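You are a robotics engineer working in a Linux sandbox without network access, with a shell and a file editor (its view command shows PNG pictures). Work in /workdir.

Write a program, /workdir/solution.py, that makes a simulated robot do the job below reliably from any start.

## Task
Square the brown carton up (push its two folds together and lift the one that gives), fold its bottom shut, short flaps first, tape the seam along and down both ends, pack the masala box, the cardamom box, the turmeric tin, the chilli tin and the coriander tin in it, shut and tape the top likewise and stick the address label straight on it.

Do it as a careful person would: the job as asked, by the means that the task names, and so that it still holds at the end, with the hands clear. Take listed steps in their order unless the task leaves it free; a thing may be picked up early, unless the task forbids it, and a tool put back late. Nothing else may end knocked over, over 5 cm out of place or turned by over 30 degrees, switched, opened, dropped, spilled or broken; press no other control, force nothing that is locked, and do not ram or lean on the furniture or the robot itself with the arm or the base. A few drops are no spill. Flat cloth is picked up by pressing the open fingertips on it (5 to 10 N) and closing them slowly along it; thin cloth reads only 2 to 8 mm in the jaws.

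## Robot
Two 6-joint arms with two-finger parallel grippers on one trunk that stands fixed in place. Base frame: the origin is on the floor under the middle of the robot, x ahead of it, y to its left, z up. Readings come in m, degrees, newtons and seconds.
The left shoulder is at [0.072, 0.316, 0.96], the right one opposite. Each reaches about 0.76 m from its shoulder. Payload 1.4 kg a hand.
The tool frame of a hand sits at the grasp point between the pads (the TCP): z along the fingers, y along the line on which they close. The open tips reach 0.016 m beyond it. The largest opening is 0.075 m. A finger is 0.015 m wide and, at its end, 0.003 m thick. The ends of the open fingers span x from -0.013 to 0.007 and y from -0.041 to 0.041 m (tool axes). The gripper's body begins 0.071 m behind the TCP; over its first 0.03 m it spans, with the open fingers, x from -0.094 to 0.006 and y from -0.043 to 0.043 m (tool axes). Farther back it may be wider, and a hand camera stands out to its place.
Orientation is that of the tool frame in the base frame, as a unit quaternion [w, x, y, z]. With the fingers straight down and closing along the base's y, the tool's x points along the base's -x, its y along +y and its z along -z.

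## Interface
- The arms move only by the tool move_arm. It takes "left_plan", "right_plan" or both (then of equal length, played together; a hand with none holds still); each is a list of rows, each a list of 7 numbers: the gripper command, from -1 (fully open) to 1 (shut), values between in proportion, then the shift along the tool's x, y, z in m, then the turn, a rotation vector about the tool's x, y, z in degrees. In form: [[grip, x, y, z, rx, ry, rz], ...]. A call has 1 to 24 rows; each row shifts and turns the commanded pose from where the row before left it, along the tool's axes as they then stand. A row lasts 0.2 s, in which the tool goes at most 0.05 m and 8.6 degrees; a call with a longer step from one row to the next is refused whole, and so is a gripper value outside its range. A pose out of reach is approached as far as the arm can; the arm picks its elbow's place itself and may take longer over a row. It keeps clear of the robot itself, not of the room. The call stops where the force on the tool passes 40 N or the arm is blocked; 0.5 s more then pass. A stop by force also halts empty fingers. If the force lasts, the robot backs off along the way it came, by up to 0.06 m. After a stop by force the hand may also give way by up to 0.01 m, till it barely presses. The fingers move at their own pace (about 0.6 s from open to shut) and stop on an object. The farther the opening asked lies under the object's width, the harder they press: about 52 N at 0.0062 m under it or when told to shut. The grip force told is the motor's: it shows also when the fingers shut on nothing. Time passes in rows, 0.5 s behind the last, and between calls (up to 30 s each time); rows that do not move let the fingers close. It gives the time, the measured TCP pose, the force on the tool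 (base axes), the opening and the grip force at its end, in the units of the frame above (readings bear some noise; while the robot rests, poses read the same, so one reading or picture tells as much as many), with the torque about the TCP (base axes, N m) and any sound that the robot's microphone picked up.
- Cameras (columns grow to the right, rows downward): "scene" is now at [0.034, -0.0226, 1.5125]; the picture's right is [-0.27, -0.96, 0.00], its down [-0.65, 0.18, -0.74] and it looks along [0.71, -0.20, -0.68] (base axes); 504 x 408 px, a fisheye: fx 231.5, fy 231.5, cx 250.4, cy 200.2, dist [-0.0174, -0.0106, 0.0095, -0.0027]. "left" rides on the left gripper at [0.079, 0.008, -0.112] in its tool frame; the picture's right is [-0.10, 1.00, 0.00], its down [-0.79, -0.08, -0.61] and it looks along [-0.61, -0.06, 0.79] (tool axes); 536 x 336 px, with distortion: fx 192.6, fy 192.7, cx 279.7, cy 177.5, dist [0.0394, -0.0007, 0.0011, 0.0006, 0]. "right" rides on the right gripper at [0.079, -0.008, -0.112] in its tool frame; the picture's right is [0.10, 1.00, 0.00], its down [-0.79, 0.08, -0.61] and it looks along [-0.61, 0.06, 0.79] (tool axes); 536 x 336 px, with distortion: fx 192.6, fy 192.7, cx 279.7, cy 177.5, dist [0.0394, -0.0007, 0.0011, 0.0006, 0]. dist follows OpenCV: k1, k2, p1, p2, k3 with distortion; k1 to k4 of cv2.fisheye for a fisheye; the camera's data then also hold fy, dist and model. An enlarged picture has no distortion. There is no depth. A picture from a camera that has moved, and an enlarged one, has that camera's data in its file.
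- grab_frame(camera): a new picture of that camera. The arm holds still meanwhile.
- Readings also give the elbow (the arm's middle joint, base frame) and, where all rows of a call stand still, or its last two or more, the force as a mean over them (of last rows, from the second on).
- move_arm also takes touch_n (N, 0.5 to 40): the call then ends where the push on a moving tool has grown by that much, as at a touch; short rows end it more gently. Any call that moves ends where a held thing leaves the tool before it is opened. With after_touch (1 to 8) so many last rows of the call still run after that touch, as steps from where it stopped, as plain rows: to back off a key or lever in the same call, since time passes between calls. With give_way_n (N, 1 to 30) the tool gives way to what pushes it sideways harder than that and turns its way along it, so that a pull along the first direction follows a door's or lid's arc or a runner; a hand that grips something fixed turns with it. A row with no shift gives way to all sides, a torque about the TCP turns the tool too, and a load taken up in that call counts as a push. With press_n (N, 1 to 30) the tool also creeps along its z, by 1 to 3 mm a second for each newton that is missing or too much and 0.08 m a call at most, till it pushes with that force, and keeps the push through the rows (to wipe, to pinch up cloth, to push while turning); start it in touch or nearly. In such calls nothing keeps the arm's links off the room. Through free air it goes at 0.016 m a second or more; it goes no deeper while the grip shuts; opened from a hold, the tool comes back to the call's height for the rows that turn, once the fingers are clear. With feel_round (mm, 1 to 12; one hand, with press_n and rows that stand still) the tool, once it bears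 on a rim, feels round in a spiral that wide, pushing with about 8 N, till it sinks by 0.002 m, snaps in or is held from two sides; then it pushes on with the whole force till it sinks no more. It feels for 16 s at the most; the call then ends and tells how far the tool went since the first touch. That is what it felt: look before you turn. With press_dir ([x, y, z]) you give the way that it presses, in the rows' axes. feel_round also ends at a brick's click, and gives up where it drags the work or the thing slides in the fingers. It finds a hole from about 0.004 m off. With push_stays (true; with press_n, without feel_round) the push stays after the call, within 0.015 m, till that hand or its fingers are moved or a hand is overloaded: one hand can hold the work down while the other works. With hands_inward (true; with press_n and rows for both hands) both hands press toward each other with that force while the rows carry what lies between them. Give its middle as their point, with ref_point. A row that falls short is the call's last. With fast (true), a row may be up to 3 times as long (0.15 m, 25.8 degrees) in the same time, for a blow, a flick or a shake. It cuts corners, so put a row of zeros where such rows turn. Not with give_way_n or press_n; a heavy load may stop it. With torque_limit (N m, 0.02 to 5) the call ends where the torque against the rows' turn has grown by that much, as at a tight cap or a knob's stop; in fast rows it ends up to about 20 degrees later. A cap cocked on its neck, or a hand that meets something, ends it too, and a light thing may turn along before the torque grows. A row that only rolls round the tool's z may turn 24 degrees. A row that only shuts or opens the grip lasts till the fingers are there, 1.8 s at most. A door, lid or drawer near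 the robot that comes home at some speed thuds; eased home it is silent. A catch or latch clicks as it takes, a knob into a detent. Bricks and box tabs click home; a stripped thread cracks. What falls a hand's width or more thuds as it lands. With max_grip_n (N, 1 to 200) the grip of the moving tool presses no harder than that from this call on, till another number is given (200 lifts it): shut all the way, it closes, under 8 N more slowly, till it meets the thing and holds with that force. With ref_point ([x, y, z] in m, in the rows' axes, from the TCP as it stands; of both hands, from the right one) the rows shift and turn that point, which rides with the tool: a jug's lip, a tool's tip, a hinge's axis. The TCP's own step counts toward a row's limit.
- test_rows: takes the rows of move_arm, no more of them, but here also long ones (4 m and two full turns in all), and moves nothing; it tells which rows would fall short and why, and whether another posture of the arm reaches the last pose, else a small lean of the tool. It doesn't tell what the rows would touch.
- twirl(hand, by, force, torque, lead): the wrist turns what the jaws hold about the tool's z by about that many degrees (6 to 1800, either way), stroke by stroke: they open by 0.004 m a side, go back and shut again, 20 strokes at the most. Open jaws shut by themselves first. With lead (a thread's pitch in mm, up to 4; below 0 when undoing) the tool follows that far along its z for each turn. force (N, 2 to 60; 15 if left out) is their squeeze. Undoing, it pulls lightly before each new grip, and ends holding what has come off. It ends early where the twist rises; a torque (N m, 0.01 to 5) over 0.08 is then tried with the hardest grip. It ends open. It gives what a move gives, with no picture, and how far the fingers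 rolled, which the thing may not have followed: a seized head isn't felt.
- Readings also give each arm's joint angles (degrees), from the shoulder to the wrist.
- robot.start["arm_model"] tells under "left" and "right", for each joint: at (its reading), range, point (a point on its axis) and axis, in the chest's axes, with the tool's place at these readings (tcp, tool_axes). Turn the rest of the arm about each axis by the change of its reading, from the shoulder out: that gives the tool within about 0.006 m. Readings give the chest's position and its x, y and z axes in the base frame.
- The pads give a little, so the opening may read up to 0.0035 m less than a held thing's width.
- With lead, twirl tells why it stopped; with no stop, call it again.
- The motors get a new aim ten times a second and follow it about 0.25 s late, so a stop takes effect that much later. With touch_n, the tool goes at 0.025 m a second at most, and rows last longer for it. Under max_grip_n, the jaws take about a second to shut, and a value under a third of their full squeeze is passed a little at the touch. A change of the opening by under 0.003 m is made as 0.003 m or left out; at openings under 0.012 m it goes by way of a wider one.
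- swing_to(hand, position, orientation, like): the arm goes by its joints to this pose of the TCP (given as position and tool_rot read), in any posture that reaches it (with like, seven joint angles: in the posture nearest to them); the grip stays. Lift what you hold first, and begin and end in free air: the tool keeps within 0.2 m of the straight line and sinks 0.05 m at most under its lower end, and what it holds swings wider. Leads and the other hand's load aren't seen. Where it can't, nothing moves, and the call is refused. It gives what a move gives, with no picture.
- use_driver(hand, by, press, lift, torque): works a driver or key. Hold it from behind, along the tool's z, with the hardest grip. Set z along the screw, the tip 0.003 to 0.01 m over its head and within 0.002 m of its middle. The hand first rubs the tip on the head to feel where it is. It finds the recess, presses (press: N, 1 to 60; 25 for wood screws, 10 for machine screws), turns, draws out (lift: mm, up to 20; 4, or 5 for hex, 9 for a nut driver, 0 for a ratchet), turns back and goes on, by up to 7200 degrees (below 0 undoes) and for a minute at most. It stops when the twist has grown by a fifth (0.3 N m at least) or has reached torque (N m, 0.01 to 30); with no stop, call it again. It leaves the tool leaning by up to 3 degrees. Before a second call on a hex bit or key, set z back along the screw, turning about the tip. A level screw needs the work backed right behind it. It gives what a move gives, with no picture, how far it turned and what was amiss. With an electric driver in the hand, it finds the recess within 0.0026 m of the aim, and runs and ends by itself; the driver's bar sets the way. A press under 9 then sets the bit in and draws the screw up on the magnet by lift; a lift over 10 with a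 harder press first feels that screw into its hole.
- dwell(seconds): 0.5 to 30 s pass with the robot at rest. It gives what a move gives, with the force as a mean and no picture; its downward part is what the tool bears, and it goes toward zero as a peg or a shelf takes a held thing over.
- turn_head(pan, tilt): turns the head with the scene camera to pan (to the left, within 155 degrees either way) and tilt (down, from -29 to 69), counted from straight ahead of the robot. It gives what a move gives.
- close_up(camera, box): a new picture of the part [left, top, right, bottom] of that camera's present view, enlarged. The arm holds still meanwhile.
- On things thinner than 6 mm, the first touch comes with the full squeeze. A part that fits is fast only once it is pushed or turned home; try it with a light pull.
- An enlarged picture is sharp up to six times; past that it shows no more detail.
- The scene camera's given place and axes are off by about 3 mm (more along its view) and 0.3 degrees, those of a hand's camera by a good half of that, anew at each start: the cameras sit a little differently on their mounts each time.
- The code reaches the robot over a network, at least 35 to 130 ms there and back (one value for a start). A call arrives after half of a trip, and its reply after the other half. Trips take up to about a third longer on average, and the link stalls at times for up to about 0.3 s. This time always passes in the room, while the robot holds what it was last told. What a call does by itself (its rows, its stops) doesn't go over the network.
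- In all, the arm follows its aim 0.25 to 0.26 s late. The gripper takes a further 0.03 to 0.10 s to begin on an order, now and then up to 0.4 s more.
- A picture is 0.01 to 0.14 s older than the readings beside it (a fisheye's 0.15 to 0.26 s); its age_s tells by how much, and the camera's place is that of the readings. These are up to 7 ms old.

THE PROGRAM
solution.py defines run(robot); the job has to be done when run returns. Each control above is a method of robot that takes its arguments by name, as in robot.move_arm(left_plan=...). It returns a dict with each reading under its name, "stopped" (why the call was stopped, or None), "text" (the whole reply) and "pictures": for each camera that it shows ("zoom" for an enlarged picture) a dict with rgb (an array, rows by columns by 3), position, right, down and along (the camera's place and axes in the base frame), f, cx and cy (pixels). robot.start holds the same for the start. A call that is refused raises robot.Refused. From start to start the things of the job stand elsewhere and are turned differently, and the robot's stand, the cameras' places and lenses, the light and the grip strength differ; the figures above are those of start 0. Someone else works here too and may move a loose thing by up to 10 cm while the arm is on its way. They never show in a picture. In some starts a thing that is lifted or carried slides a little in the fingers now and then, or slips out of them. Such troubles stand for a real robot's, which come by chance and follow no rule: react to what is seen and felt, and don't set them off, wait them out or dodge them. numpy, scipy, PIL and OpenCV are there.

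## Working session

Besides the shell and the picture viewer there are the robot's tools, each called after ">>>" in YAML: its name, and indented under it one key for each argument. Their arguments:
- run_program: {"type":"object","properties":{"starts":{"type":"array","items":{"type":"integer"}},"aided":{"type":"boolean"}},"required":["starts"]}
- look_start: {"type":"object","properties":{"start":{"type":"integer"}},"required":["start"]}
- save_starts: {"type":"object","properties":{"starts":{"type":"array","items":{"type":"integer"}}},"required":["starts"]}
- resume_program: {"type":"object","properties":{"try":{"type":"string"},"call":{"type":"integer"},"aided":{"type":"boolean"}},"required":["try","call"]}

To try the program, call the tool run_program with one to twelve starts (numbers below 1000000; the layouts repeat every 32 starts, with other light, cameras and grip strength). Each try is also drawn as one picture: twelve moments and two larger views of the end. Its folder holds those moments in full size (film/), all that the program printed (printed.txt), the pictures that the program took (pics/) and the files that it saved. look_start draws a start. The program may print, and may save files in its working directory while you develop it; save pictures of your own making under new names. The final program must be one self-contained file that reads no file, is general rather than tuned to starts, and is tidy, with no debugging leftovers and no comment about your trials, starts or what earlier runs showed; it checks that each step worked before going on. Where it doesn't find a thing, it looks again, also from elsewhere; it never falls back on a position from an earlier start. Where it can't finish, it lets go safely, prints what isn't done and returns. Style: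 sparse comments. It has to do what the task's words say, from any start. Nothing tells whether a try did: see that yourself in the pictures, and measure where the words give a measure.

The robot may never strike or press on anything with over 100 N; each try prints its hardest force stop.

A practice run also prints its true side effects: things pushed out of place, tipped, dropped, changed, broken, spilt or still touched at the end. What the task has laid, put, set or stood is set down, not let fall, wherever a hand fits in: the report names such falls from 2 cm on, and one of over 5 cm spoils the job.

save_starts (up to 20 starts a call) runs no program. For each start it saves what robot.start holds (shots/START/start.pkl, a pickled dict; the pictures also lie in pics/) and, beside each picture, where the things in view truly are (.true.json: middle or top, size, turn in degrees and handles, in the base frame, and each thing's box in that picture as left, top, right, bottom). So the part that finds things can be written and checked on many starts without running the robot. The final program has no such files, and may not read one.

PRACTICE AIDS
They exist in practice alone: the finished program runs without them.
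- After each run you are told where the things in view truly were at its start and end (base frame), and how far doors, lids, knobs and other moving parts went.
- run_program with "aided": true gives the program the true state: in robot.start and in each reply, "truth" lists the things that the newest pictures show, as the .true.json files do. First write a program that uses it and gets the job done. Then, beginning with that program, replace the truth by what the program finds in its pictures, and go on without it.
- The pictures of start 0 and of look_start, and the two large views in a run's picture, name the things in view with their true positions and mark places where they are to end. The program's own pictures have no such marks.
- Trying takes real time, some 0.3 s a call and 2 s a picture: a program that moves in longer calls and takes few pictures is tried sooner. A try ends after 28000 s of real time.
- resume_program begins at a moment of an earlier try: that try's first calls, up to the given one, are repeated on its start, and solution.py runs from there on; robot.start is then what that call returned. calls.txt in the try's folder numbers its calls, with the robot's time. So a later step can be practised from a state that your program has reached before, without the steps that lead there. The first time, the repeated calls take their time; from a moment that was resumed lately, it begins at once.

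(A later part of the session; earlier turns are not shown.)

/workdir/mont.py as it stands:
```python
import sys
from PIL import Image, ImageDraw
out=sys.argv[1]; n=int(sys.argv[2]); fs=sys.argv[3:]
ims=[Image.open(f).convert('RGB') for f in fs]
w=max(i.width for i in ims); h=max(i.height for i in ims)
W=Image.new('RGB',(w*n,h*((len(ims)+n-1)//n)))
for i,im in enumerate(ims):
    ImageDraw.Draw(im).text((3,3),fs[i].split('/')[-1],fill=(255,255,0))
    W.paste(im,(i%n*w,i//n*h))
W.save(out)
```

```bash
cd /workdir/dev; sed -n 1,383p job.py
```

```text
class Failed(Exception):
    pass


BENCH = (0.435, 0.015, 151.5)
GOODS_LOOKS = (((0.42, 0.33), 100), ((0.35, 0.5), 65), ((0.6, 0.3), 65), ((0.45, 0.05), 80), ((0.55, 0.18), None), ((0.62, 0.1), None))


class Box:
    """The standing carton: t runs along the seam to the robot's left, n across it away from the robot."""

    def __init__(self, x, y, yaw, rim):
        self.c, self.yaw = vec(x, y, rim), yaw
        self.t = yawed(yaw) @ X
        self.n = np.cross(self.t, Z)

    def at(self, s=0.0, w=0.0, h=0.0):
        return self.c + s * self.t + w * self.n + h * Z

    def local(self, p):
        return (p - self.c) @ np.column_stack([self.t, self.n, Z])

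    def block(self, above, around=0.0):
        high = self.c[2] + above - TABLE
        return [(self.at(h=above - high / 2), yawed(self.yaw), vec(LENGTH + around, WIDTH + around, high))]


def slab(pose, size, shift=(0, 0, 0)):
    """The block of a thing that stands on the table."""
    return vec(*pose[:2], TABLE + size[2] / 2) + yawed(pose[2]) @ shift, yawed(pose[2]), np.array(size)


def goods_blocks(name, pose):
    size = GOODS[name][0]
    return [slab(pose, size)] if size is PACKET else [slab((*pose[:2], a), size * (0.92, 0.4, 1)) for a in (0, 45, 90, 135)]


GUN_BLOCKS = np.array([[(0.037, 0.0085, 0.029), (0.112, 0.112, 0.058)], [(0.115, -0.038, 0.029), (0.08, 0.05, 0.058)],
                       [(-0.084, -0.0178, 0.029), (0.14, 0.026, 0.026)]])


def fingertip(arm, tip, R, push=None):
    """Waypoint that puts the shut fingers' tip there, pushing with that force."""
    p = tip - 0.016 * R[:, 2]
    return (*((p, R) if push is None else arm.loaded(p, R, (push, tip))), 1)


class Bench(Body):
    """Knows where things are on the table."""

    def __init__(self, robot):
        super().__init__(robot)
        self.goods, self.blues = {}, {}
        self.gun = self.label = self.flat = self.box = None

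    def rooms(self, arm, Q, gap):
        """What is carried is kept over the table."""
        rooms = super().rooms(arm, Q, gap)
        if arm.put_back:
            p, R, _, _ = arm.chain.fk(np.atleast_2d(Q))
            rooms['brink'] = (p + R @ np.median(arm.load[:, :3], axis=0))[:, 0] - self.edge
        return rooms

    def rest(self, *arms):
        for a in arms or (self.L, self.R):
            p = vec(0.0, 0.54 if a is self.L else -0.44, 0.96)
            if np.linalg.norm(a.p - p) > 0.04:
                self.travel({a: (p, down(105 * a.side))})

    def get_clear(self, a):
        a.resync()
        ways = (Z,) if len(a.load) else (Z - a.R[:, 2], Z)
        places = np.array([a.p] + [a.p + d * way for d in (0.04, 0.08, 0.12) for way in ways])
        leant = np.array([a.leant(p, a.R) for p in places])
        k = np.argmax(np.minimum(self.room(a, a.chain.ik(places, leant)[0], a.gap), 0.02))
        if k:
            self.go(a, places[k], leant[k], step=0.02, strict=False)

    def set_down_here(self, a):
        a.resync()
        with suppress(Upset):
            self.go(a, lifted(a.p, TABLE + 0.02), step=0.005, touch_n=12)
        a.let_go()
        self.go(a, grip=opening(a.gap + 0.025))
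        self.get_clear(a)

    def back_off(self):
        """Takes the hands clear; what they carry goes back where it came from."""
        arms = sorted((self.L, self.R), key=lambda a: len(a.load))
        for a in arms:
            a.resync()
        self.move({a: [(None, None, a.grip if len(a.load) else min(a.grip, opening(a.gap + 0.025)))] for a in arms}, strict=False)
        for a in arms:
            for _ in range(3):
                with suppress(Upset):
                    self.get_clear(a)
                    if a.put_back:
                        a.put_back()
                    if not len(a.load):
                        self.rest(a)
                    break
            if a.put_back:
                self.set_down_here(a)

    def persist(self, step, *args, review=lambda: False):
        """Repeats a step that is upset, unless the review then finds it done."""
        for left in (3, 2, 1, 0):
            try:
                return step(*args)
            except Upset as trouble:
                print('UPSET', step.__name__, args[:1], trouble)  #D
                self.back_off()
                if review():
                    return None
                if not left:
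                    raise Failed(str(trouble))

    def attempt(self, step, *args):
        """Runs a step whose outcome is then looked at."""
        try:
            step(*args)
            self.rest()
        except Upset as trouble:
            print('UPSET', getattr(step, 'func', step).__name__, trouble)  #D
            self.back_off()

    def until(self, done, failure, step, *args, tries=5):
        for _ in range(tries):
            self.attempt(step, *args)
            if done():
                return
            print('AGAIN', failure)  #D
        raise Failed(failure)

    def without_arms(self, pic, spare=0.008):
        for a in (self.L, self.R):
            centres, radii = a.balls(a.q, a.gap, loaded=False)
            pic.cover(centres[0], radii + spare)
        return pic

    def look(self, at, half=80):
        """An enlarged picture from the head."""
        u = np.clip(self.whole.project(at), half, np.array(self.whole.rgb.shape[1::-1]) - half)
        reply = self.robot.close_up(camera='scene', box=[float(v) for v in (*(u - half), *(u + half))])
        pic = self.without_arms(Picture(reply['pictures']['zoom'], self.whole.blue, self.mount))
        shot(self, pic, reply)  #D
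        return pic

    def glance(self, arm, blue=None):
        reply = self.robot.grab_frame(camera=arm.name)
        frame = reply['pictures'][arm.name]
        place, axes = arm.truly(frame['position'], np.column_stack([frame[k] for k in AXES]))
        pic = Picture({**frame, 'position': place, **dict(zip(AXES, axes.T))}, blue, like=self.blues.get(arm.name))
        shot(self, pic, reply)  #D
        return pic

    def peer(self, at):
        """A picture from the left hand, for what the carton hides from the head."""
        p = vec(at[0] - 0.17, at[1] + 0.12, 0.98)
        self.persist(self.travel, {self.L: (p, self.L.leant(p, down(-35)), -1)})
        self.go(self.L, rest=2)
        return self.without_arms(self.glance(self.L), 0.002)

    def on_table(self, p):
        x, low, high = self.card
        return self.edge - 0.02 < p[0] < (x - 0.01 if low - 0.02 < p[1] < high + 0.02 else 0.85) and self.ends[0] < p[1] < self.ends[1]

    def note_card(self, x, low, high):
        self.card = x, low, high
        self.blocks['card'] = [(vec(x - 0.006, (low + high) / 2, TABLE) + rot(Y, 26) @ (0.06, 0, 0.15), rot(Y, 26), vec(0.12, high - low, 0.3))]

    def card_in(self, pic):
        middle, axes, size = self.blocks['card'][0]
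        return pic.mask([middle + CORNERS * (size + 0.01) @ axes.T])

    def survey(self):
        self.blocks['unseen'] = [slab((0.6, 0, 0), (0.8, 1.5, 0.09)), slab((0.8, 0, 0), (0.3, 0.6, 0.3)), slab((0.3, -0.72, 0), (1.5, 0.2, 1))]
        self.take(self.robot.turn_head(pan=0, tilt=58))
        self.persist(self.rest)
        frame = self.robot.grab_frame(camera='scene')['pictures']['scene']
        self.mount = find_mount(self.without_arms(Picture(frame)))
        self.whole = Picture(frame, mount=self.mount)
        shot(self, self.whole)  #D
        self.edge, *self.ends, (x, low, high) = find_table(self.whole)
        del self.blocks['unseen']
        self.note_card(x, low, high)
        upright = self.whole.mask([CORNERS * (0.08, high - low, 0.3) + (x + 0.05, (low + high) / 2, TABLE + 0.15)])
        self.drawings = cv2.dilate(upright & (self.whole.card() > 0.1), np.ones((3, 3), np.uint8))
        self.blocks['wall'] = [slab((0.3, self.ends[0] - 0.12, 0), (1.5, 0.2, 1))]
        print('table', round(self.edge, 3), np.round(self.ends, 3), np.round(self.card, 3), (1000 * self.mount).round(1))  #D
        self.see_goods(*GOODS)
        self.see_gun()
        self.see_feeder()
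        self.see_flat()
        self.gun_home = self.gun
        for arm in (self.L, self.R):
            self.persist(self.calibrate, arm, [0.0, 0.06, -0.04, 0.1])

    def calibrate(self, arm, nearer):
        """Looks at the flat carton through the hand's camera to learn where the hand truly is."""
        flat, views = self.flat, []
        out = lifted(flat, 0) - arm.chain.base
        p = arm.chain.base + unit(out) * (min(0.37, np.linalg.norm(out) - 0.04) - nearer.pop(0)) + 0.98 * Z
        for roll in (85, 0, -85):
            self.travel({arm: (p, arm.leant(p, tool(lifted(flat, TABLE) - p, -out) @ yawed(-roll * arm.side) @ rot(Y, 12)))}, rest=2)
            views.append((arm.q, self.glance(arm)))
        self.rest(arm)
        self.see_flat()
        zeros = find_zeros(copy(arm), views, flat)
        if zeros is None or np.abs((self.flat - flat) * (1, 1, 0.003)).max() > 0.004:
            raise Upset(f'the {arm.name} camera does not make out the flat carton')
        self.blues[arm.name] = views[1][1].blue
        arm.rezero(zeros)
        arm.read(self.last)
        arm.cp, arm.cR = arm.sent = arm.truly(*arm.sent)

    def search(self, what, places, find):
        """Looks at one place after the other till find makes something of the picture."""
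        for at, half in places:
            self.picture = self.look(vec(*at, TABLE + 0.03), half) if half else self.peer(at)
            if (found := find(self.picture)) is not None:
                return found
            for a in (self.L, self.R):
                if not len(a.load) and self.room(a, a.q, a.gap)[0] > 0.01:
                    self.persist(self.rest, a)
        raise Failed(f'{what} is not to be seen')

    def note(self, name, pose):
        self.goods[name], self.blocks[name] = pose, goods_blocks(name, pose)

    def see_goods(self, *names):
        missing = list(names)

        def find(pic):
            pic.table = np.maximum(pic.table, self.card_in(pic) & (pic.sat < 0.3))
            for name in list(missing):
                if (pose := find_goods(pic, name, lambda p: self.on_table(p) and p[1] > -0.12)) is not None:
                    err(self, name, pose)  #D
                    self.note(name, pose)
                    missing.remove(name)
            return None if missing else True

        self.search('one of the goods', GOODS_LOOKS, find)

    def note_gun(self, pose):
        p, G = gun_frame(pose)
        self.gun, self.blocks['gun'] = pose, [(p + G @ middle, G, size) for middle, size in GUN_BLOCKS]

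    def see_gun(self):
        def find(pic):
            pose = find_fallen_gun(pic)
            return find_gun(pic, self.on_table) if pose is None or gun_frame(pose)[1][2, 2] > 0.95 and pose[5] < 0.05 else pose

        self.note_gun(self.search('the tape gun', (((0.45, -0.27), 85), ((0.45, -0.1), 125)), find))
        p, G = gun_frame(self.gun)
        self.note_card(self.card[0] - 1.1 * min(outside(p + GUN_HULL @ G.T, *self.blocks['card'][0]).min(), 0), *self.card[1:])
        gunseen(self)  #D

    def see_feeder(self):
        self.label = self.search('the label', (((0.42, -0.42), 80), ((0.45, -0.35), 115)),
                                 lambda pic: find_label(pic, lambda p: self.on_table(p) and p[1] < -0.1))
        self.blocks['feeder'] = [slab(self.label, (0.12, 0.118, 0.075), (0.026, 0, 0)), slab(self.label, (0.114, 0.076, 0.075))]
        err(self, 'address label', self.label)  #D

    def see_flat(self):
        self.flat = self.search('the flat carton', (((0.42, 0.04), 85), ((0.45, 0.04), 115)), lambda pic: find_flat(pic, self.on_table))
        self.tube = vec(*self.flat, 2)
        self.blocks['carton'] = [slab(self.flat, (0.253, 0.37, 0.012))]
        err(self, 'flat', self.flat)  #D


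GRASP_Z = TABLE + 0.028


class Handler(Bench):
    """Picks up and sets down the packets and tins with the left hand."""

    def best_pose(self, p, R, cost, gap, ignore, clear=0.012):
        """Index of the cheapest of these left-hand poses that is in reach, also from above, and has room."""
        L = self.L
        (q, margin), (above, margin_above) = L.chain.ik(p, R), L.chain.ik(p + 0.055 * Z, R)
        ok = np.flatnonzero(np.minimum(margin, margin_above) > 4)
        cost = cost + np.abs(q[:, 5]) * 0.6
        ok = ok[np.argsort(cost[ok])][:400]
        if len(ok):
            room, by_carton = (np.min([self.room(L, k[ok], gap, ignore=('table', soft, *ignore)) for k in (q, above)], axis=0) for soft in ('carton', ''))
            if room.max() > 0:
                return ok[np.argmin(cost[ok] + 300 * (np.maximum(clear - room, 0) - np.minimum(by_carton, 0)) + 50 * (room < 0))]

    def grasp(self, name, pitches, rolls=(0,)):
        """Orientation in which to take it, and its turn against the hand; None if there is none."""
        pose = self.goods[name]
        p = vec(*pose[:2], GRASP_Z)
        if GOODS[name][0] is TIN:
            yaws = [(heading(p - self.L.chain.base) + a, 0) for a in range(-90, 91, 15)]
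        else:
            yaws = [(pose[2] + k + a, abs(a) / 7) for k in (0, 180) for a in (0, -11, 11, -22, 22)]
        ways = [(yawed(y) @ rot(Y, -a) @ rot(X, r) @ down(), c + abs(a - pitches[0]) / 10 + abs(r) / 4, a)
                for y, c in yaws for a in pitches for r in rolls]
        R, cost, pitch = (np.array(v) for v in zip(*ways))
        k = self.best_pose(np.tile(p, (len(R), 1)), R, cost, 0.075, (name,))
        return None if k is None else (R[k], pitch[k])

    def any_grasp(self, name):
        return self.grasp(name, range(0, 60, 8), (0, -12, 12)) or self.grasp(name, range(0, -40, -8), (0, -20, 20))

    def pick(self, name, way):
        L, pose = self.L, self.goods[name]
        aim, (R, pitch) = vec(*pose[:2], GRASP_Z), way
        self.travel({L: (aim + 0.055 * Z, R, -1)})
        self.settle(L, within=0.004)
        off, turned = find_goods_near(self.glance(L), name, pose) or (Z, 0)
        across = unit(R[:, 1] * (1, 1, 0))
        print('hover', name, pitch, round(1000 * off @ across), round(1000 * np.linalg.norm(off)), round(turned))  #D
        if abs(off @ across) > 0.02 or np.linalg.norm(off) > 0.03 or abs(turned) > 15 + abs(pitch) / 3:
            raise Upset(f'the {name} has been moved')
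        aim = aim + across * (off @ across)
        self.go(L, aim, step=0.014, touch_n=24)
        self.go(L, grip=1, max_grip_n=25)
        st(self, 'grip', L)  #D
        if not 0.03 < L.gap < 0.068:
            raise Upset(f'the {name} was missed')
        del self.blocks[name]
        L.load, L.put_back = np.array([[x, 0, 0.004, 0.026] for x in (-0.02, 0.02)]), lambda: self.lay(name, pose, aim, R)
        self.go(L, aim + 0.045 * Z, step=0.025)

    def put(self, p, gap=0.075):
        L = self.L
        self.go(L, p + 0.008 * Z, step=0.014)
        self.go(L, p - np.clip(L.p[2] - L.cp[2], -0.004, 0.008) * Z, step=0.008)
        st(self, 'put', L)  #D
        L.let_go()
        self.go(L, grip=opening(gap))

    def lay(self, name, pose, p, R):
        self.travel({self.L: (p + 0.045 * Z, R)})
        self.settle(self.L, within=0.004)
        self.put(p - 0.001 * Z)
        self.note(name, pose)
        self.go(self.L, p + 0.06 * Z)

    def set_aside(self, name, zones):
        """Moves it to a free place near the left arm that lies in none of the zones."""
        L = self.L
        old = self.goods[name]
        way = self.any_grasp(name)
        if way is None:
            raise Failed(f'the {name} is out of reach')
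        spots = np.array([(x, y, GRASP_Z) for x in np.arange(self.edge + 0.045, 0.6, 0.015) for y in np.arange(0.3, self.ends[1] - 0.05, 0.015)])
        size = 0.03 if GOODS[name][0] is TIN else 0.045
        spots = spots[np.min([outside(spots, *k) for k in zones], axis=0) > size + 0.012]
        spare = np.min([np.full(len(spots), 1.0)] + [outside(spots, *k) for n in self.goods if n != name for k in self.blocks[n]], axis=0) - size
        reach = np.linalg.norm((spots - L.chain.base)[:, :2], axis=1)
        cost = 100 * np.maximum(0.04 - spare, 0) + 40 * np.maximum(reach - (0.44 if size < 0.04 else 0.5), 0) + 1e3 * (spare < 0.008)
        cost += 3 * np.linalg.norm(spots[:, :2] - old[:2], axis=1) + 40 * np.maximum(0.27 - reach, 0)
        ahead = heading(np.cross(way[0][:, 1], Z))
        ways = [(spots[k], yawed((y := heading(spots[k] - L.chain.base) + a) - ahead) @ way[0], cost[k] + 3 * (abs(a) > 40), y)
                for k in np.argsort(cost)[:70] for a in (0, -20, 20, -40, 40, -80, 80)]
        p, R, cost, yaw = (np.array(v) for v in zip(*ways))
        if (k := self.best_pose(p, R, cost, 0.075, (name,))) is None:
            raise Failed(f'there is no free place for the {name}')
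        self.pick(name, way)
        self.lay(name, vec(*p[k, :2], yaw[k] * (size > 0.04)), p[k], R[k])

    def clear(self, zones):
        for _ in range(12):
            inside = [n for n, pose in self.goods.items() if min(outside(goods_shape(n, pose)[0], *k).min() for k in zones) < -0.004]
            if not inside:
                return
            try:
                self.set_aside(min(inside, key=lambda n: (self.any_grasp(n) is None, -self.goods[n][1])), zones)
            except Upset as trouble:
                print('UPSET', trouble)  #D
                self.back_off()
                self.see_goods(*self.goods)
        raise Failed('the goods could not be moved out of the way')


BENCH_ZONES = [slab((0.41, 0.035, 0), (0.42, 0.47, 0.2)), slab((0.7, 0, 0), (0.3, 0.38, 0.2))]
```

```bash
cd /workdir/dev; sed -n 1517,1717p job.py
```

```text
class Packer(Taper):
    def free_slot(self, name):
        """Place along and across the carton, and pitch of the hand, with room for the thing and the fingers."""
        size = GOODS[name][0]
        slots = np.array([(s + a, w + b, pitch, 0.01 * k + np.hypot(a, b)) for k, (s, w, pitch) in enumerate(TIN_SLOTS if size is TIN else PACKET_SLOTS)
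                          for a in np.arange(-0.006, 0.031, 0.003) * -np.sign(s - 0.03) for b in np.arange(-0.036, 0.037, 0.003)])
        slots = slots[(np.abs(slots[:, 0]) < 0.105 - size[0] / 2) & (np.abs(slots[:, 1]) < 0.0365)]
        outline = np.vstack([(RING if size is TIN else CORNERS) * size, [(-0.008, k * (size[1] / 2 + 0.004), 0) for k in (-1, 0, 1)]])
        points = self.box.c + (slots[:, None, :2] + outline[:, :2]) @ np.array([self.box.t, self.box.n])
        points[..., 2] = TABLE + 0.018
        room = np.min([np.ones(len(slots))] + [outside(points, *k).min(1) for blocks in self.inside.values() for k in blocks], axis=0)
        k = np.argmin(slots[:, 3] + 12 * np.maximum(0.004 - room, 0))
        print('slot', name, mm(slots[k, :2]), mm([room[k]]))  #D
        return (*slots[k, :2], int(slots[k, 2]))

    def sight_held(self, name, hang):
        L = self.L
        ahead = find_held(self.look(L.p, 50), name, vec(*L.p[:2], self.box.yaw), L.p[2] - hang)
        if ahead is None:
            raise Upset(f'the {name} is not to be seen in the hand')
        print('held', mm((ahead, 0)), thing(self, name) and mm(self.box.local(np.array(thing(self, name)['centre'])) - self.box.local(L.p)))  #D
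        return np.clip(ahead, -0.015, 0.022)

    def pack_one(self, name):
        L, box = self.L, self.box
        s, w, pitch = self.free_slot(name)
        self.see_goods(name)
        pitches = sorted(range(0, pitch + 11, 4), key=lambda a: abs(a - pitch))
        if (way := self.grasp(name, pitches)) is None:
            self.set_aside(name, BENCH_ZONES)
            if (way := self.grasp(name, pitches)) is None:
                raise Failed(f'the {name} cannot be taken upright')
        self.pick(name, way)
        R = rot(box.t, -250 * w) @ yawed(box.yaw + 180) @ rot(Y, -pitch) @ down()
        hang = GRASP_Z - TABLE + 0.00025 * pitch
        spot = lifted(box.at(s, w), TABLE + 0.011 + hang)
        inward = lifted(box.c - spot, 0) * 0.25
        over = spot + inward + 0.165 * Z
        self.travel({L: (over, L.leant(over, R, 8))})
        self.go(L, spot + inward + 0.11 * Z, R, step=0.02)
        self.settle(L)
        spot = spot - self.sight_held(name, hang) * box.t
        self.move({L: [(spot + inward + 0.055 * Z, R), (spot + 0.045 * Z,)]}, step=0.015)
        self.put(spot, L.gap + 0.012)
        intrue(self, name, s, w)  #D
        self.move({L: [(spot + 0.045 * Z,), (spot + inward + 0.11 * Z,), (over, L.leant(over, R, 8))]}, step=0.025)

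    def packed(self, name):
        self.see_box(RIM, np.maximum(self.flaps, -38))
        for other in {name, *self.inside}:
            if (pose := find_packed(self.picture, other, (*self.box.c[:2], self.box.yaw), RIM)) is not None:
                self.inside[other] = goods_blocks(other, pose)
        return name in self.inside

    def pack(self):
        self.inside = {}
        for name in GOODS:
            self.until(partial(self.packed, name), f'the {name} is not in the carton', self.pack_one, name)
            del self.goods[name]
            self.blocks.pop(name, None)


ASIDE = -0.022
PINCHES = [(pitch, skew, side) for pitch in (45, 40, 35, 30) for skew in (0, 15, -15, 30, 38) for side in (1, -1)]
PEEL = vec(-0.04, 0, 0.09)


def pinch_pose(tip, yaw, pitch, skew=0, side=1):
    """Jaws that close on a level sheet, with their ends at tip. Skew and the camera's side leave the plane of the pads as it is."""
    R = yawed(yaw) @ rot(Y, 90 - pitch) @ yawed(skew * side) @ tool(X, side * Y)
    return tip - 0.016 * R[:, 2], R


class Job(Packer):
    def return_gun(self):
        self.bring_gun(self.gun_home)

    def turn_box(self):
        self.place_box((*BENCH[:2], 208), 0.03, 7)

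    def label_end(self, depth, pinch):
        return pinch_pose(lifted(self.label, LABEL_Z) - (LABEL[0] / 2 - depth) * yawed(self.label[2]) @ X, self.label[2], *pinch)

    def pinch_worth(self, pinch):
        pitch, skew, side = pinch
        p, Q = self.label_end(0.013, pinch)
        poses = [(p + d, Q) for d in (0, -0.04 * Q[:, 2], yawed(self.label[2]) @ PEEL)] + [pinch_pose(self.box.at(0.04, ASIDE, 0.03), self.box.yaw - 180, 58, skew, side)]
        q, margin = self.R.chain.ik(*map(np.array, zip(*poses)))
        ease = min(margin.min() / 7, self.room(self.R, q, 0.045, ignore=('feeder', 'carton')).min() / 0.012, 1)
        return ease - (45 - pitch) / 40 - abs(skew) / 200 + side / 20

    def pinch_label(self, middle, depth):
        """Closes the right fingers on the end that juts from the feeder; that bends it upward."""
        R = self.R
        aim, Q = self.label_end(depth, self.pinch)
        self.travel({R: (aim - 0.04 * Q[:, 2], Q, opening(0.045))})
        self.settle(R)
        seen = find_label_near(self.without_arms(self.glance(R), 0.001), self.label)
        print('label hover', seen is not None and mm((seen - middle) @ yawed(self.label[2])))  #D
        if seen is None or np.linalg.norm(seen - middle) > 0.028:
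            raise Upset('the label has been moved')
        self.move({R: [(aim + seen - middle - back * Q[:, 2],) for back in (0.02, 0)]}, step=0.01)
        self.settle(R)
        self.go(R, grip=opening(0.014), max_grip_n=200, strict=False)
        self.go(R, R.cp + 0.01 * Z, grip=1, rest=3, strict=False)
        st(self, 'label', R)  #D
        return R.gap < 0.008

    def peel_label(self):
        """The label is too thin to show in the opening, so only a look tells whether it has come along."""
        R = self.R
        self.see_feeder()
        middle, self.pinch = lifted(self.label, LABEL_Z), max(PINCHES, key=self.pinch_worth)
        print('pinch', self.pinch, round(self.pinch_worth(self.pinch), 2))  #D
        if not (self.pinch_label(middle, 0.013) or self.pinch_label(middle, 0.007)):
            raise Upset('the fingers close on the feeder')
        clear = R.p + yawed(self.label[2]) @ PEEL
        if self.go(R, clear, step=0.012, strict=False):
            self.go(R, clear, step=0.012)
        st(self, 'peeled', R)  #D
        R.load = np.array([[x, 0, z, 0.015] for x in (-0.025, 0.025) for z in (0.03, 0.06, 0.1)])
        self.travel({R: self.label_hold(-0.02, 0.11)})
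        st(self, 'carried', R)  #D
        if find_label(self.look(middle), lambda p: np.linalg.norm(p - middle) < 0.05) is not None:
            R.let_go()
            raise Upset('the label has stayed on its feeder')

    def take_label(self):
        self.persist(self.peel_label, review=lambda: len(self.R.load))

    def label_hold(self, ahead, h):
        return pinch_pose(self.box.at(-ahead, ASIDE, h), self.box.yaw - 180, 58, *self.pinch[1:])

    def aim_label(self):
        """Steers the hanging label over its place, by sight."""
        R, box = self.R, self.box
        p, Q = self.label_hold(-0.02, 0.11)
        self.travel({R: (p, Q)})
        self.settle(R)
        edge = box.at(0.0293, ASIDE, 0.116)
        for _ in range(4):
            pic = self.look(box.at(0, ASIDE, 0.05), 45)
            pic.free[:] = 1 - (self.card_in(pic) > pic.mask(box_shape((*box.c[:2], box.yaw, 0, 90, 90, 90, 90), RIM)))
            seen = find_held_label(pic, edge, box.yaw - 180)
            tr(self, 'address label')  #D
            if seen is None:
                raise Upset('the label is not in the hand')
            off, turned = lifted(seen - edge, 0), seen[2] - box.yaw + 180
            if np.linalg.norm(off) < 0.007 and abs(turned) < 2:
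                return
            R.trim, R.twist = R.trim - off, yawed(-turned) @ R.twist
            self.go(R, rest=1)

    def dab(self, at, force, gap=0.0):
        """The left fingertips press on the top."""
        Q = tool(-Z - 0.6 * self.box.n, self.box.n)
        return (*fingertip(self.L, at, Q, -force * Z)[:2], opening(gap))

    def press_label(self, s, w):
        over = self.dab(self.box.at(s, w, 0.045), 0, 0.03)
        self.travel({self.L: over})
        self.settle(self.L)
        self.move({self.L: [self.dab(self.box.at(s, w, 0.002), 8, 0.03)]}, step=0.008, rest=1)
        st(self, 'dab', self.L)  #D
        return over

    def lay_label(self):
        """The free end lands first and the left hand presses it on; then the right hand lets go."""
        L, R, box = self.L, self.R, self.box
        self.aim_label()
        for way in ((-0.02, 0.075), (-0.021, 0.062), (-0.03, 0.048), (-0.039, 0.035), (-0.044, 0.024)):
            self.move({R: [self.label_hold(*way)]}, step=0.008, rest=1)
        over = self.press_label(-0.028, ASIDE)
        R.let_go()
        self.go(R, R.cp + 0.006 * Z, grip=opening(0.015))
        self.go(R, R.cp + 0.04 * box.t, step=0.006)
        self.go(R, R.cp + 0.03 * box.t + 0.05 * Z)
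        self.rest(R)
        self.move({L: [over]}, step=0.015)

    def see_label(self):
        self.persist(self.rest)
        self.see_box(RIM, (90, 90, 90, 90))
        pose, fits = find_stuck_label(self.picture, vec(*self.box.at(0, ASIDE)[:2], self.box.yaw), RIM + 0.003)
        s, w, _ = self.box.local(pose)
        print('label', mm((s, w)), round(wrap(pose[2] - self.box.yaw, 180), 1), round(fits, 2)), tr(self, 'address label', 'brown carton')  #D
        if fits < 0.6:
            raise Failed('the label is not on the carton')
        return s, w, wrap(pose[2] - self.box.yaw, 180)

    def stick_label(self):
        self.persist(self.lay_label, review=lambda: not len(self.R.load))
        s, w, _ = self.see_label()
        self.persist(lambda: [self.move({self.L: [self.press_label(s + d, w)]}, step=0.015) for d in (0.038, 0, -0.038)])
        if abs(self.see_label()[2]) > 8:
            raise Failed('the label is askew')

    def give_up(self):
        for last in (self.back_off, *(partial(self.set_down_here, a) for a in (self.L, self.R) if len(a.load)), self.rest):
            with suppress(Failed, Upset, self.robot.Refused):
                last()
```

```bash
cd /workdir; cat lg2; ./lg2 140 141 spread_flaps 60 | cut -c1-260; ls runs/140_start141 | tail -30
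```

```text
#!/bin/bash
# compact log
/workdir/lg1 $1 $2 "${3:-.}" 2000 | grep -v "${5:-^slot\|^hover\|^ grip\|^held\|^ put\|reached}" | sed 's/gap 0.0//g; s/[blrf]bf=9[0-9]* *//g; s/,792//g; s/\/90//g; s/  */ /g' | head -${4:-60}
== spread_flaps @486 t=1067 cpu=91
seen masala box 431,503 154 err -6,-6 42.2 
UPSET pack_one the masala box has been moved
seen box 433,23 150,0,-40,-32,-40,-43 err 2,-2 1.1 90
AGAIN the masala box is not in the carton
seen masala box 430,501 153 err -7,-8 41.2 
UPSET pack_one the masala box has been moved
seen box 431,19 150,0,-39,-29,-48,-38 err 0,-6 0.9 90
AGAIN the masala box is not in the carton
seen masala box 430,500 151 err -7,-9 39.4 
UPSET pack_one the masala box has been moved
seen box 432,23 150,0,-39,-32,-39,-43 err 1,-2 0.9 90
AGAIN the masala box is not in the carton
seen masala box 431,501 154 err -6,-8 41.8 
UPSET pack_one the masala box has been moved
seen box 431,20 150,0,-39,-29,-48,-39 err 0,-6 0.9 90
AGAIN the masala box is not in the carton
seen masala box 429,502 155 err -8,-7 42.8 
UPSET pack_one the masala box has been moved
seen box 432,24 150,0,-39,-34,-38,-43 err 1,-2 0.9 90
AGAIN the masala box is not in the carton
FAILED pack the masala box is not in the carton
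 T: bc 470,91/-31
p061_see_box.png
p062_see_goods.pkl
p062_see_goods.png
p063_pick.pkl
p063_pick.png
p064_see_box.pkl
p064_see_box.png
p065_see_goods.pkl
p065_see_goods.png
p066_pick.pkl
p066_pick.png
p067_see_box.pkl
p067_see_box.png
p068_see_goods.pkl
p068_see_goods.png
p069_pick.pkl
p069_pick.png
p070_see_box.pkl
p070_see_box.png
p071_see_goods.pkl
p071_see_goods.png
p072_pick.pkl
p072_pick.png
p073_see_box.pkl
p073_see_box.png
p074_stages.pkl
p074_stages.png
pics
printed.txt
solution.py
```

```bash
cd /workdir; python3 mont.py /tmp/m.png 2 runs/140_start141/p071_see_goods.png runs/140_start141/p072_pick.png; ./lg2 140 141 . 400 | grep -i "masala" | head; ls runs/140_start136 | tail -32 | grep png; ./lg2 140 136 spread_flaps 60 xxx | cut -c1-200
```

```text
seen masala box 431,503 154 err -6,-6 42.2 
UPSET pack_one the masala box has been moved
AGAIN the masala box is not in the carton
seen masala box 430,501 153 err -7,-8 41.2 
UPSET pack_one the masala box has been moved
AGAIN the masala box is not in the carton
seen masala box 430,500 151 err -7,-9 39.4 
UPSET pack_one the masala box has been moved
AGAIN the masala box is not in the carton
seen masala box 431,501 154 err -6,-8 41.8 
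p061_see_box.png
p062_see_goods.png
p063_pick.png
p064_sight_held.png
p065_see_box.png
p066_see_goods.png
p067_pick.png
p068_see_box.png
p069_see_goods.png
p070_see_goods.png
p071_see_goods.png
p072_see_goods.png
p073_peer.png
p074_peer.png
p075_stages.png
== spread_flaps @429 t=948 cpu=76
slot masala box -57,-33 1000
hover masala box 20 2 4 -1
 grip l t958 405,404,769 e 4,1,1 F -1,0,1 gap 46.5
held 13,0 11,-5,-16
 put l t973 478,-38,786 e 2,1,8 F -1,1,3 gap 46.5
 inside masala box -3,1,-1 3 0
seen box 433,14 152,0,-39,-36,-42,-43 err 3,-2 1.0 90
slot cardamom box -57,33 12
hover cardamom box 20 -2 2 -1
 grip l t996 554,377,768 e 5,1,0 F 0,0,2 gap 46.5
held 6,0 7,-2,-15
 put l t1010 503,12,784 e -1,-2,6 F -1,1,3 gap 46.5
 inside cardamom box -3,-2,-1 2 0
seen box 433,12 152,0,-40,-34,-46,-42 err 2,-3 0.6 90
slot turmeric tin 74,-33 63
hover turmeric tin 4 4 5 0
 grip l t1031 412,510,768 e 1,0,0 F -1,-1,2 gap 52.2
held 9,0 9,-2,-11
 put l t1046 352,18,788 e -7,4,14 F 2,3,22 gap 52.2
 inside turmeric tin 4,5,2 40 0
seen box 433,-10 146,0,-40,-34,-43,-43 err 2,-3 0.8 90
slot chilli tin 74,33 7
hover chilli tin 4 1 4 0
 grip l t1067 295,453,767 e 1,1,-1 F -1,-1,1 gap 52.2
 [t=1072.5] heard: thud
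 [t=1072.5] STOP stopped in row 12 (left hand): the held thing left the tool
UPSET pack_one stopped in row 12 (left hand): the held thing left the tool; the commanded pose is now the measured one
seen box 433,-12 146,0,-40,-32,-44,-42 err 2,-4 1.2 90
AGAIN the chilli tin is not in the carton
slot chilli tin 74,33 6
FAILED pack one of the goods is not to be seen
 T: bc 475,55/-35
```

View /tmp/m.png

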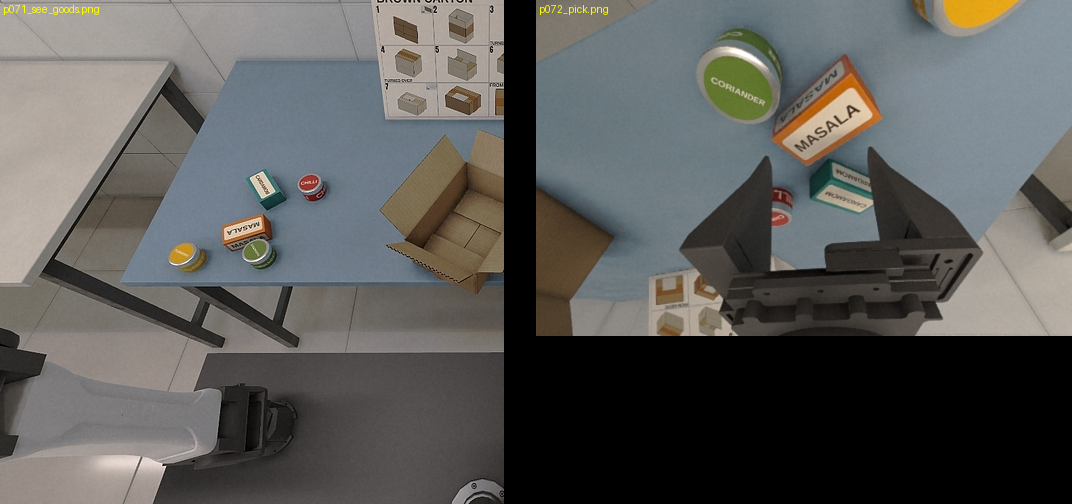

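```bash
cd /workdir/dev; sed -n 1,300p see.py
```

```text
LENGTH, WIDTH, HEIGHT, FLAP = 0.22, 0.15, 0.101, 0.076
BLUE = vec(86, 103, 117)
PACKET, TIN = vec(0.085, 0.048, 0.036), vec(0.054, 0.054, 0.041)
GOODS = {'masala box': (PACKET, 13, 29, 0.47), 'cardamom box': (PACKET, 155, 192, 0.37), 'turmeric tin': (TIN, 39, 56, 0.56),
         'chilli tin': (TIN, -14, 12, 0.48), 'coriander tin': (TIN, 66, 125, 0.3)}
LABEL = vec(0.114, 0.076, 0.0)
LABEL_Z = TABLE + 0.075
CORNERS = np.array([[i, j, k] for i in (-0.5, 0.5) for j in (-0.5, 0.5) for k in (-0.5, 0.5)])
RING = np.array([[np.cos(a) / 2, np.sin(a) / 2, k] for a in np.linspace(0, 2 * np.pi, 20, endpoint=False) for k in (-0.5, 0.5)])


def placed(parts, pose, z=TABLE):
    """Point sets of a thing's convex parts, taken from its own frame to the pose x, y, yaw."""
    return [p @ yawed(pose[2]).T + (pose[0], pose[1], z) for p in parts]


def summit(worth, guesses, steps, rounds=5, keep=1):
    """Climbs from the best few guesses, in steps that are halved each round."""
    moves = np.diag(steps)[np.array(steps) > 0]
    moves = [*moves, *(0.7 * (a + s * b) for i, a in enumerate(moves[:4]) for b in moves[:i] for s in (-1, 1))]

    def climb(best, x, size):
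        for _ in range(12):
            before = best
            for d in (s * size * m for m in moves for s in (-1, 1)):
                if (g := worth(x + d)) > best:
                    best, x = g, x + d
            if best == before:
                break
        return best, x

    found = [(worth(g), g) for g in np.array(guesses, float)]
    for k in range(rounds):
        found = [climb(*f, 0.5 ** k) for f in sorted(found, key=lambda f: -f[0])[:max(keep // 4 ** k, 1)]]
    return found[0][1]


class Picture(View):
    """A view whose colours are balanced on the table's blue."""

    def __init__(self, pic, blue=None, mount=np.zeros(6), like=None):
        super().__init__(pic)
        self.o, self.R = self.o + mount[:3], Rot.from_rotvec(mount[3:]).as_matrix() @ self.R
        self.blue = self.table_colour(like) if blue is None else blue
        rgb = (cv2.GaussianBlur(self.rgb, (0, 0), 0.7) * (BLUE / self.blue)).astype(np.float32)
        self.hue, self.sat, self.val = cv2.split(cv2.cvtColor(rgb / 255, cv2.COLOR_RGB2HSV))
        r, g, b = cv2.split(np.log(rgb + 4))
        self.warm = r - b
        tint = np.log(BLUE + 4)
        off = np.hypot(r - b - tint[0] + tint[2], 1.5 * (g - b - tint[1] + tint[2]))
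        self.table = (np.clip(1.9 - off / 0.11, 0, 1) * (self.val > 0.14)).astype(np.float32)
        self.free = np.ones(self.val.shape, np.float32)

    def cover(self, centres, radii):
        """Leaves out of all fits what these balls hide."""
        for c, r in zip(centres, radii):
            if (c - self.o) @ self.R[:, 2] > 0.02:
                rim = self.project(c + 2 * r * (RING[::2] * (1, 1, 0)) @ tool(c - self.o, self.R[:, 1]).T)
                cv2.fillConvexPoly(self.free, np.clip(rim, -5000, 5000).astype(np.int32), 0)

    def ignore(self, other, mask):
        """Leaves out of all fits what the mask marks in another picture from the same place."""
        h, w = self.free.shape
        uv = other.project(self.o + self.rays(np.stack(np.meshgrid(np.arange(0, w, 3), np.arange(0, h, 3)), -1) + 1))
        self.free *= 1 - cv2.resize(cv2.remap(mask.astype(np.float32), uv.astype(np.float32), None, cv2.INTER_LINEAR), (w, h))
        return self

    def table_colour(self, like):
        h, w = self.rgb.shape[:2]
        u = self.project([(x, y, TABLE) for x in np.arange(0.33, 0.86, 0.01) for y in np.arange(-0.58, 0.62, 0.01)
                          if (vec(x, y, TABLE) - self.o) @ self.R[:, 2] > 0.05]).astype(int)
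        u = u[(u >= 0).all(1) & (u < (w, h)).all(1)]
        seen = cv2.blur(self.rgb, (3, 3))[u[:, 1], u[:, 0]] + 1.0
        seen = seen[seen[:, 1] > 0.7 * np.median(seen[:, 1])]
        cold = seen[:, 2] / seen[:, 0]
        blue = np.median(seen[cold > 0.9 * np.percentile(cold, 80)], 0)
        return blue if like is None or np.ptp(np.log(blue / like)) < 0.15 else like

    def coloured(self, low, high, sat):
        return ((self.hue - low) % 360 < high - low) & (self.sat > sat) & (self.val > 0.13)

    def card(self):
        """Speaks for cardboard (1) or for bare table (-1) at each pixel."""
        return (np.clip(self.warm / 0.12 - 1, 0, 1) * self.coloured(18, 65, 0.1) - self.table).astype(np.float32)

    def paint(self, image, part, value):
        cv2.fillConvexPoly(image, cv2.convexHull(np.clip(self.project(part) * 16, -1e5, 1e5).astype(np.int32)), value, shift=4)

    def mask(self, parts):
        mask = np.zeros(self.rgb.shape[:2], np.uint8)
        for part in parts:
            self.paint(mask, part, 1)
        return mask

    def total(self, score, parts):
        mask = self.mask(parts)
        return cv2.mean(score, mask)[0] * cv2.countNonZero(mask)

    def share(self, score, parts):
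        return cv2.mean(score.astype(np.float32), self.mask(parts) & (self.free > 0))[0]

    def fit(self, score, shape, *search):
        """The parameters whose outline takes in the most score."""
        score = score.astype(np.float32) * self.free
        return summit(lambda x: self.total(score, shape(x)), *search)

    def blobs(self, mask, z, join=5):
        """Area in square metres and place of each patch of the mask, if it lies level at height z; the largest first."""
        grown = cv2.dilate(mask.astype(np.uint8), np.ones((join, join), np.uint8))
        count, index = cv2.connectedComponents(grown)
        found = []
        for k in np.flatnonzero(np.bincount(index[mask], minlength=count) > 12):
            uv = np.argwhere((index == k) & mask)[:, ::-1]
            p = self.on_plane(uv.mean(0), z)
            if self.rays(uv.mean(0))[2] < 0:
                d = p - self.o
                found.append((len(uv) * (d @ self.R[:, 2]) ** 3 / self.K[0, 0] ** 2 / -d[2], p))
        return sorted(found, key=lambda k: -k[0])


PLATE = (0.156, -0.0745, 0.412, -0.409, 0.89)


def find_mount(pic):
    """The head camera's error in place and turn, from the edges of the robot's own base plate."""
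    front, back, left, right, z = PLATE
    marks = [((x, y, z), d) for x, d in ((front, X), (back, -X)) for y in np.linspace(-0.39, 0.39, 36) if x > 0 or abs(y) > 0.12]
    marks += [((x, y, z), d) for y, d in ((left, Y), (right, -Y)) for x in np.linspace(-0.066, 0.148, 28)]
    at, out = (np.array(m) for m in zip(*(m for m in marks if pic.free[tuple(pic.project(m[0]).astype(int)[::-1])])))
    k = np.arange(-0.022, 0.0221, 0.0005)
    uv = pic.project(at[:, None] + k[:, None] * out[:, None]).astype(np.float32)
    line = cv2.remap(pic.rgb.astype(np.float32).sum(2), uv, None, cv2.INTER_LINEAR)
    rise = np.clip(line[:, 12:] - line[:, :-12], 0.01, None) ** 4
    rays = at + out * (rise @ k[6:-6] / rise.sum(1))[:, None] - pic.o

    def misses(m):
        d, o = Rot.from_rotvec(m[3:]).apply(rays), pic.o + m[:3]
        off = ((o + d * (z - o[2]) / d[:, 2:] - at) * out).sum(1) / 0.0008
        return np.r_[np.sign(off) * np.sqrt(np.log1p(off ** 2)), m / (0.003, 0.003, 0.004, 0.004, 0.004, 0.004)]

    return least_squares(misses, np.zeros(6), x_scale=0.003).x


def find_table(pic):
    """The table's front edge, its right and left ends, and the foot of the card that stands on it."""
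    xs, ys = np.arange(0.1, 1.2, 0.004), np.arange(-1.0, 1.0, 0.004)
    uv = pic.project(np.stack([*np.meshgrid(xs, ys, indexing='ij'), np.full((len(xs), len(ys)), TABLE)], -1))
    top = cv2.remap((pic.table * (pic.val > 0.25)).astype(np.float32), uv.astype(np.float32), None, cv2.INTER_LINEAR) > 0.5
    index = cv2.connectedComponents(cv2.morphologyEx(top.astype(np.uint8), cv2.MORPH_OPEN, np.ones((3, 3), np.uint8)))[1]
    top = index == np.bincount(index[index > 0]).argmax()
    front, back = xs[top.sum(1) > 70][[0, -1]]
    right, left = ys[top.sum(0) > 50][[0, -1]]
    seen_to = (top * xs[:, None]).max(0)
    hidden = (seen_to < back - 0.08) & (ys > right + 0.1) & (ys < left - 0.1)
    if hidden.sum() < 20:
        return front + 0.005, right, left, (back, 0.0, 0.01)
    foot = np.percentile(seen_to[hidden], 40)
    return front + 0.005, right, left, (foot, *ys[hidden & (seen_to < foot + 0.045)][[0, -1]])


def goods_shape(name, pose, base=TABLE):
    size = GOODS[name][0]
    return placed([(RING if size is TIN else CORNERS) * size], pose, base + size[2] / 2)


def goods_colour(pic, name):
    """Where its colour shows, where that cannot be shaded cardboard, and what speaks for or against it at each pixel."""
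    own = pic.coloured(*GOODS[name][1:])
    sure = own & ~(pic.coloured(24, 39, 0) & (pic.sat < 0.66))
    return own, sure, np.where(own, 1.3 + 0.7 * sure, 0.7 * (pic.val > 0.3) - 1.4 * pic.table - 1.2 * pic.coloured(23, 48, 0.3) * (pic.sat < 0.62))


def find_goods(pic, name, where):
    """Pose of a packet or tin that stands on the table at a place that where accepts."""
    (own, _, score), packet = goods_colour(pic, name), GOODS[name][0] is PACKET
    found = []
    for area, p in [k for k in pic.blobs(own, TABLE + 0.025, 9) if 0.0002 < k[0] < 0.009 and where(k[1])][:4]:
        guesses = [(*p[:2], a) for a in (range(0, 180, 15) if packet else [0])]
        pose = pic.fit(score, lambda x: goods_shape(name, x), guesses, (0.008, 0.008, 10 * packet))
        found.append((pic.share(score, goods_shape(name, pose)), pose))
    fits, pose = max(found, key=lambda k: k[0], default=(0, None))
    return pose if fits > 0.45 else None


def find_goods_near(pic, name, pose, base=TABLE):
    """How far it is from where it should be, across the line of sight, and how far it is turned."""
    score = goods_colour(pic, name)[2]
    across = tool(lifted(pose, base + 0.02) - pic.o, pic.R[:, 0])[:, :2]

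    def shape(x):
        return [goods_shape(name, pose + (0, 0, x[2]), base)[0] + across @ x[:2]]

    x = pic.fit(score, shape, [(a, b, 0) for a in (-0.015, 0, 0.015) for b in (-0.015, 0, 0.015)], (0.006, 0.006, 6 * (GOODS[name][0] is PACKET)), 4)
    if DEBUG: print(name, x.round(3), round(pic.share(score, shape(x)), 2))  #D
    return (across @ x[:2], x[2]) if pic.share(score, shape(x)) > 0.45 else None


def find_held(pic, name, near, base):
    """How far ahead of that pose the thing sits between the pads."""
    own, sure, score = goods_colour(pic, name)
    score[own & ~sure] = -0.3

    def shape(x):
        return goods_shape(name, near + x[0] * yawed(near[2])[:, 0], base)

    x = pic.fit(score, shape, [[-0.006], [0.006], [0.018]], [0.004], 3)
    return x[0] if pic.share(score, shape(x)) > 0.3 else None


def find_packed(pic, name, box, rim):
    """Pose of a thing in the open carton, of which only a part may show."""
    (_, sure, score), packet = goods_colour(pic, name), GOODS[name][0] is PACKET
    mouth = pic.mask(placed([CORNERS * (LENGTH - 0.006, WIDTH - 0.006, 0)], box, rim))
    blobs = [p for area, p in pic.blobs(sure & (mouth > 0), TABLE + 0.04, 3) if area > 0.0003]
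    if blobs:
        guesses = [(*(p[:2] + (x, y)), box[2] + a) for p in blobs[:3] for x in (-0.02, 0) for y in (-0.015, 0.015) for a in (0, 45, 90, 135)[:1 + 3 * packet]]
        return pic.fit(np.minimum(score, 2 * sure + 0.3) * mouth, lambda x: goods_shape(name, x, TABLE + 0.007), guesses, (0.008, 0.008, 8 * packet), 4, 2)


DEBUG = False  #D
HUB = RING * (0.071, 0.071, 0.002) + (0.037, 0.0085, 0.056)
ROLL = RING * (0.11, 0.11, 0.048) + (0.037, 0.0085, 0.029)
HANDLE = CORNERS * (0.124, 0.022, 0.021) + (-0.0897, -0.0178, 0.029)
STRIP = np.array([(x, y, z) for x, y in ((0.079, 0.0439), (0.1517, -0.0428), (0.1545, -0.0505), (0.151, -0.059)) for z in (0.005, 0.053)])
CHEEK = np.array([(-0.04, 0.01, 0), (-0.04, -0.033, 0), (0.15, -0.06, 0), (0.15, -0.044, 0), (0.045, 0.018, 0)])
GUN_RED, GUN_HULL = [HUB, HANDLE], np.vstack([HUB, ROLL, HANDLE, STRIP, CHEEK])


def gun_frame(pose):
    """Origin and axes of the gun at x, y, yaw and, unless it lies flat, pitch, roll and height over the table."""
    x, y, yaw, pitch, roll, h = (*pose, 0, 0, 0)[:6]
    (s, c), (v, u) = sincos(pitch), sincos(roll)
    G = yawed(yaw) @ np.array([[c, s * v, s * u], [0, u, -v], [-s, c * v, c * u]])
    return vec(x - 0.029 * G[0, 2], y - 0.029 * G[1, 2], TABLE + max(h, 0) - (GUN_HULL @ G[2]).min()), G


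def find_gun(pic, where, guesses=None):
    red, roll = pic.coloured(-14, 14, 0.5), pic.coloured(20, 48, 0.58)
    score = red - 0.5 * pic.table - 0.5 * roll
    guesses = guesses or [(*(p - yawed(a) @ part.mean(0))[:2], a) for area, p in pic.blobs(red, TABLE + 0.05)[:4] if area > 0.001 and where(p)
                          for part in GUN_RED for a in range(0, 360, 8)]
    if guesses:
        pose = pic.fit(score, lambda x: placed(GUN_RED, x), guesses, (0.008, 0.008, 4))
        if pic.share(score, placed(GUN_RED, pose)) > 0.4:
            return pose


def find_fallen_gun(pic, guesses=None):
    """Pose of the gun however it lies or leans."""
    red, amber = gun_red(pic), pic.coloured(20, 46, 0.55)
    grey = (pic.sat < 0.18) & (pic.val > 0.15)
    scores = np.array([3.0 * red - 1.5, 1.8 * amber - 0.4 - red - 0.7 * pic.table, grey - 0.7 - red], np.float32) * pic.free

    def painted(x):
        (p, G), kinds = gun_frame(x), np.zeros(red.shape, np.uint8)
        eye = (pic.o - p) @ G
        middle = [(STRIP, 2), (ROLL, 2), (HANDLE, 1)][::1 if eye[0] < -0.02 else -1]
        for part, kind in [(CHEEK, 3), (HUB - 0.052 * Z, 1), *middle, (HUB, 1)][::1 if eye[2] > 0.03 else -1]:
            pic.paint(kinds, p + part @ G.T, kind)
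        return [(kinds == k).view(np.uint8) for k in (1, 2, 3)]

    def worth(x):
        return sum(cv2.mean(s, m)[0] * cv2.countNonZero(m) for s, m in zip(scores, painted(x))) * (1 - abs(x[5]))

    tilts = [(0, r) for r in range(-135, 181, 45)] + [(a, r) for a in (-25, 30, 60) for r in (-90, 0, 90, 180)]
    guesses = guesses or [(*(p - gun_frame((0, 0, a, *t))[1] @ (part.mean(0) - 0.029 * Z))[:2], a, *t, 0) for mask, part in ((amber, ROLL), (red, HANDLE))
                          for area, p in pic.blobs(mask & (pic.free > 0), TABLE + 0.05)[:3] if area > 0.001 for a in range(0, 360, 15) for t in tilts]
    if guesses:
        pose = summit(worth, guesses, (0.012, 0.012, 8, 8, 12, 0.01), 5, 16)
        fits = [cv2.mean(s, m & (pic.free > 0))[0] for s, m in zip(scores, painted(pose))]
        if abs(pose[3:5]).max() > 9 or fits[0] < 0.8: print('fallen', pose.round(3), np.round(fits, 2))  #D
        if fits[0] > 0.35 and fits[1] > 0.2:
            return pose


def gun_red(pic):
    return pic.coloured(-16, 14, 0.45) & (pic.free > 0)


def find_grip(pic, p, R, grip):
    """The hand's new grip on the gun, whose handle has slid or tipped between the pads."""
    score = np.where(gun_red(pic), 1, -1.0 * (pic.val > 0.16))

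    def slid(x):
        return grip[0] + (x[0], 0, x[1]), rot(Y, x[2]) @ grip[1]

    def shape(x):
        at, Q = slid(x)
        return [p + (part - at) @ Q @ R.T for part in GUN_RED]

    x = pic.fit(score, shape, [(d, 0, a) for d in np.arange(-0.1, 0.03, 0.02) for a in range(-40, 41, 10)], (0.006, 0.003, 3), 4, 3)
    print('grip', (1000 * x[:2]).round(), x[2].round(1))  #D
    return slid(x)


def find_label(pic, where):
    """Pose of the label on its feeder; the yaw points from its free end into the feeder."""
    white = (pic.val > 0.5) & (pic.sat < 0.2)
```

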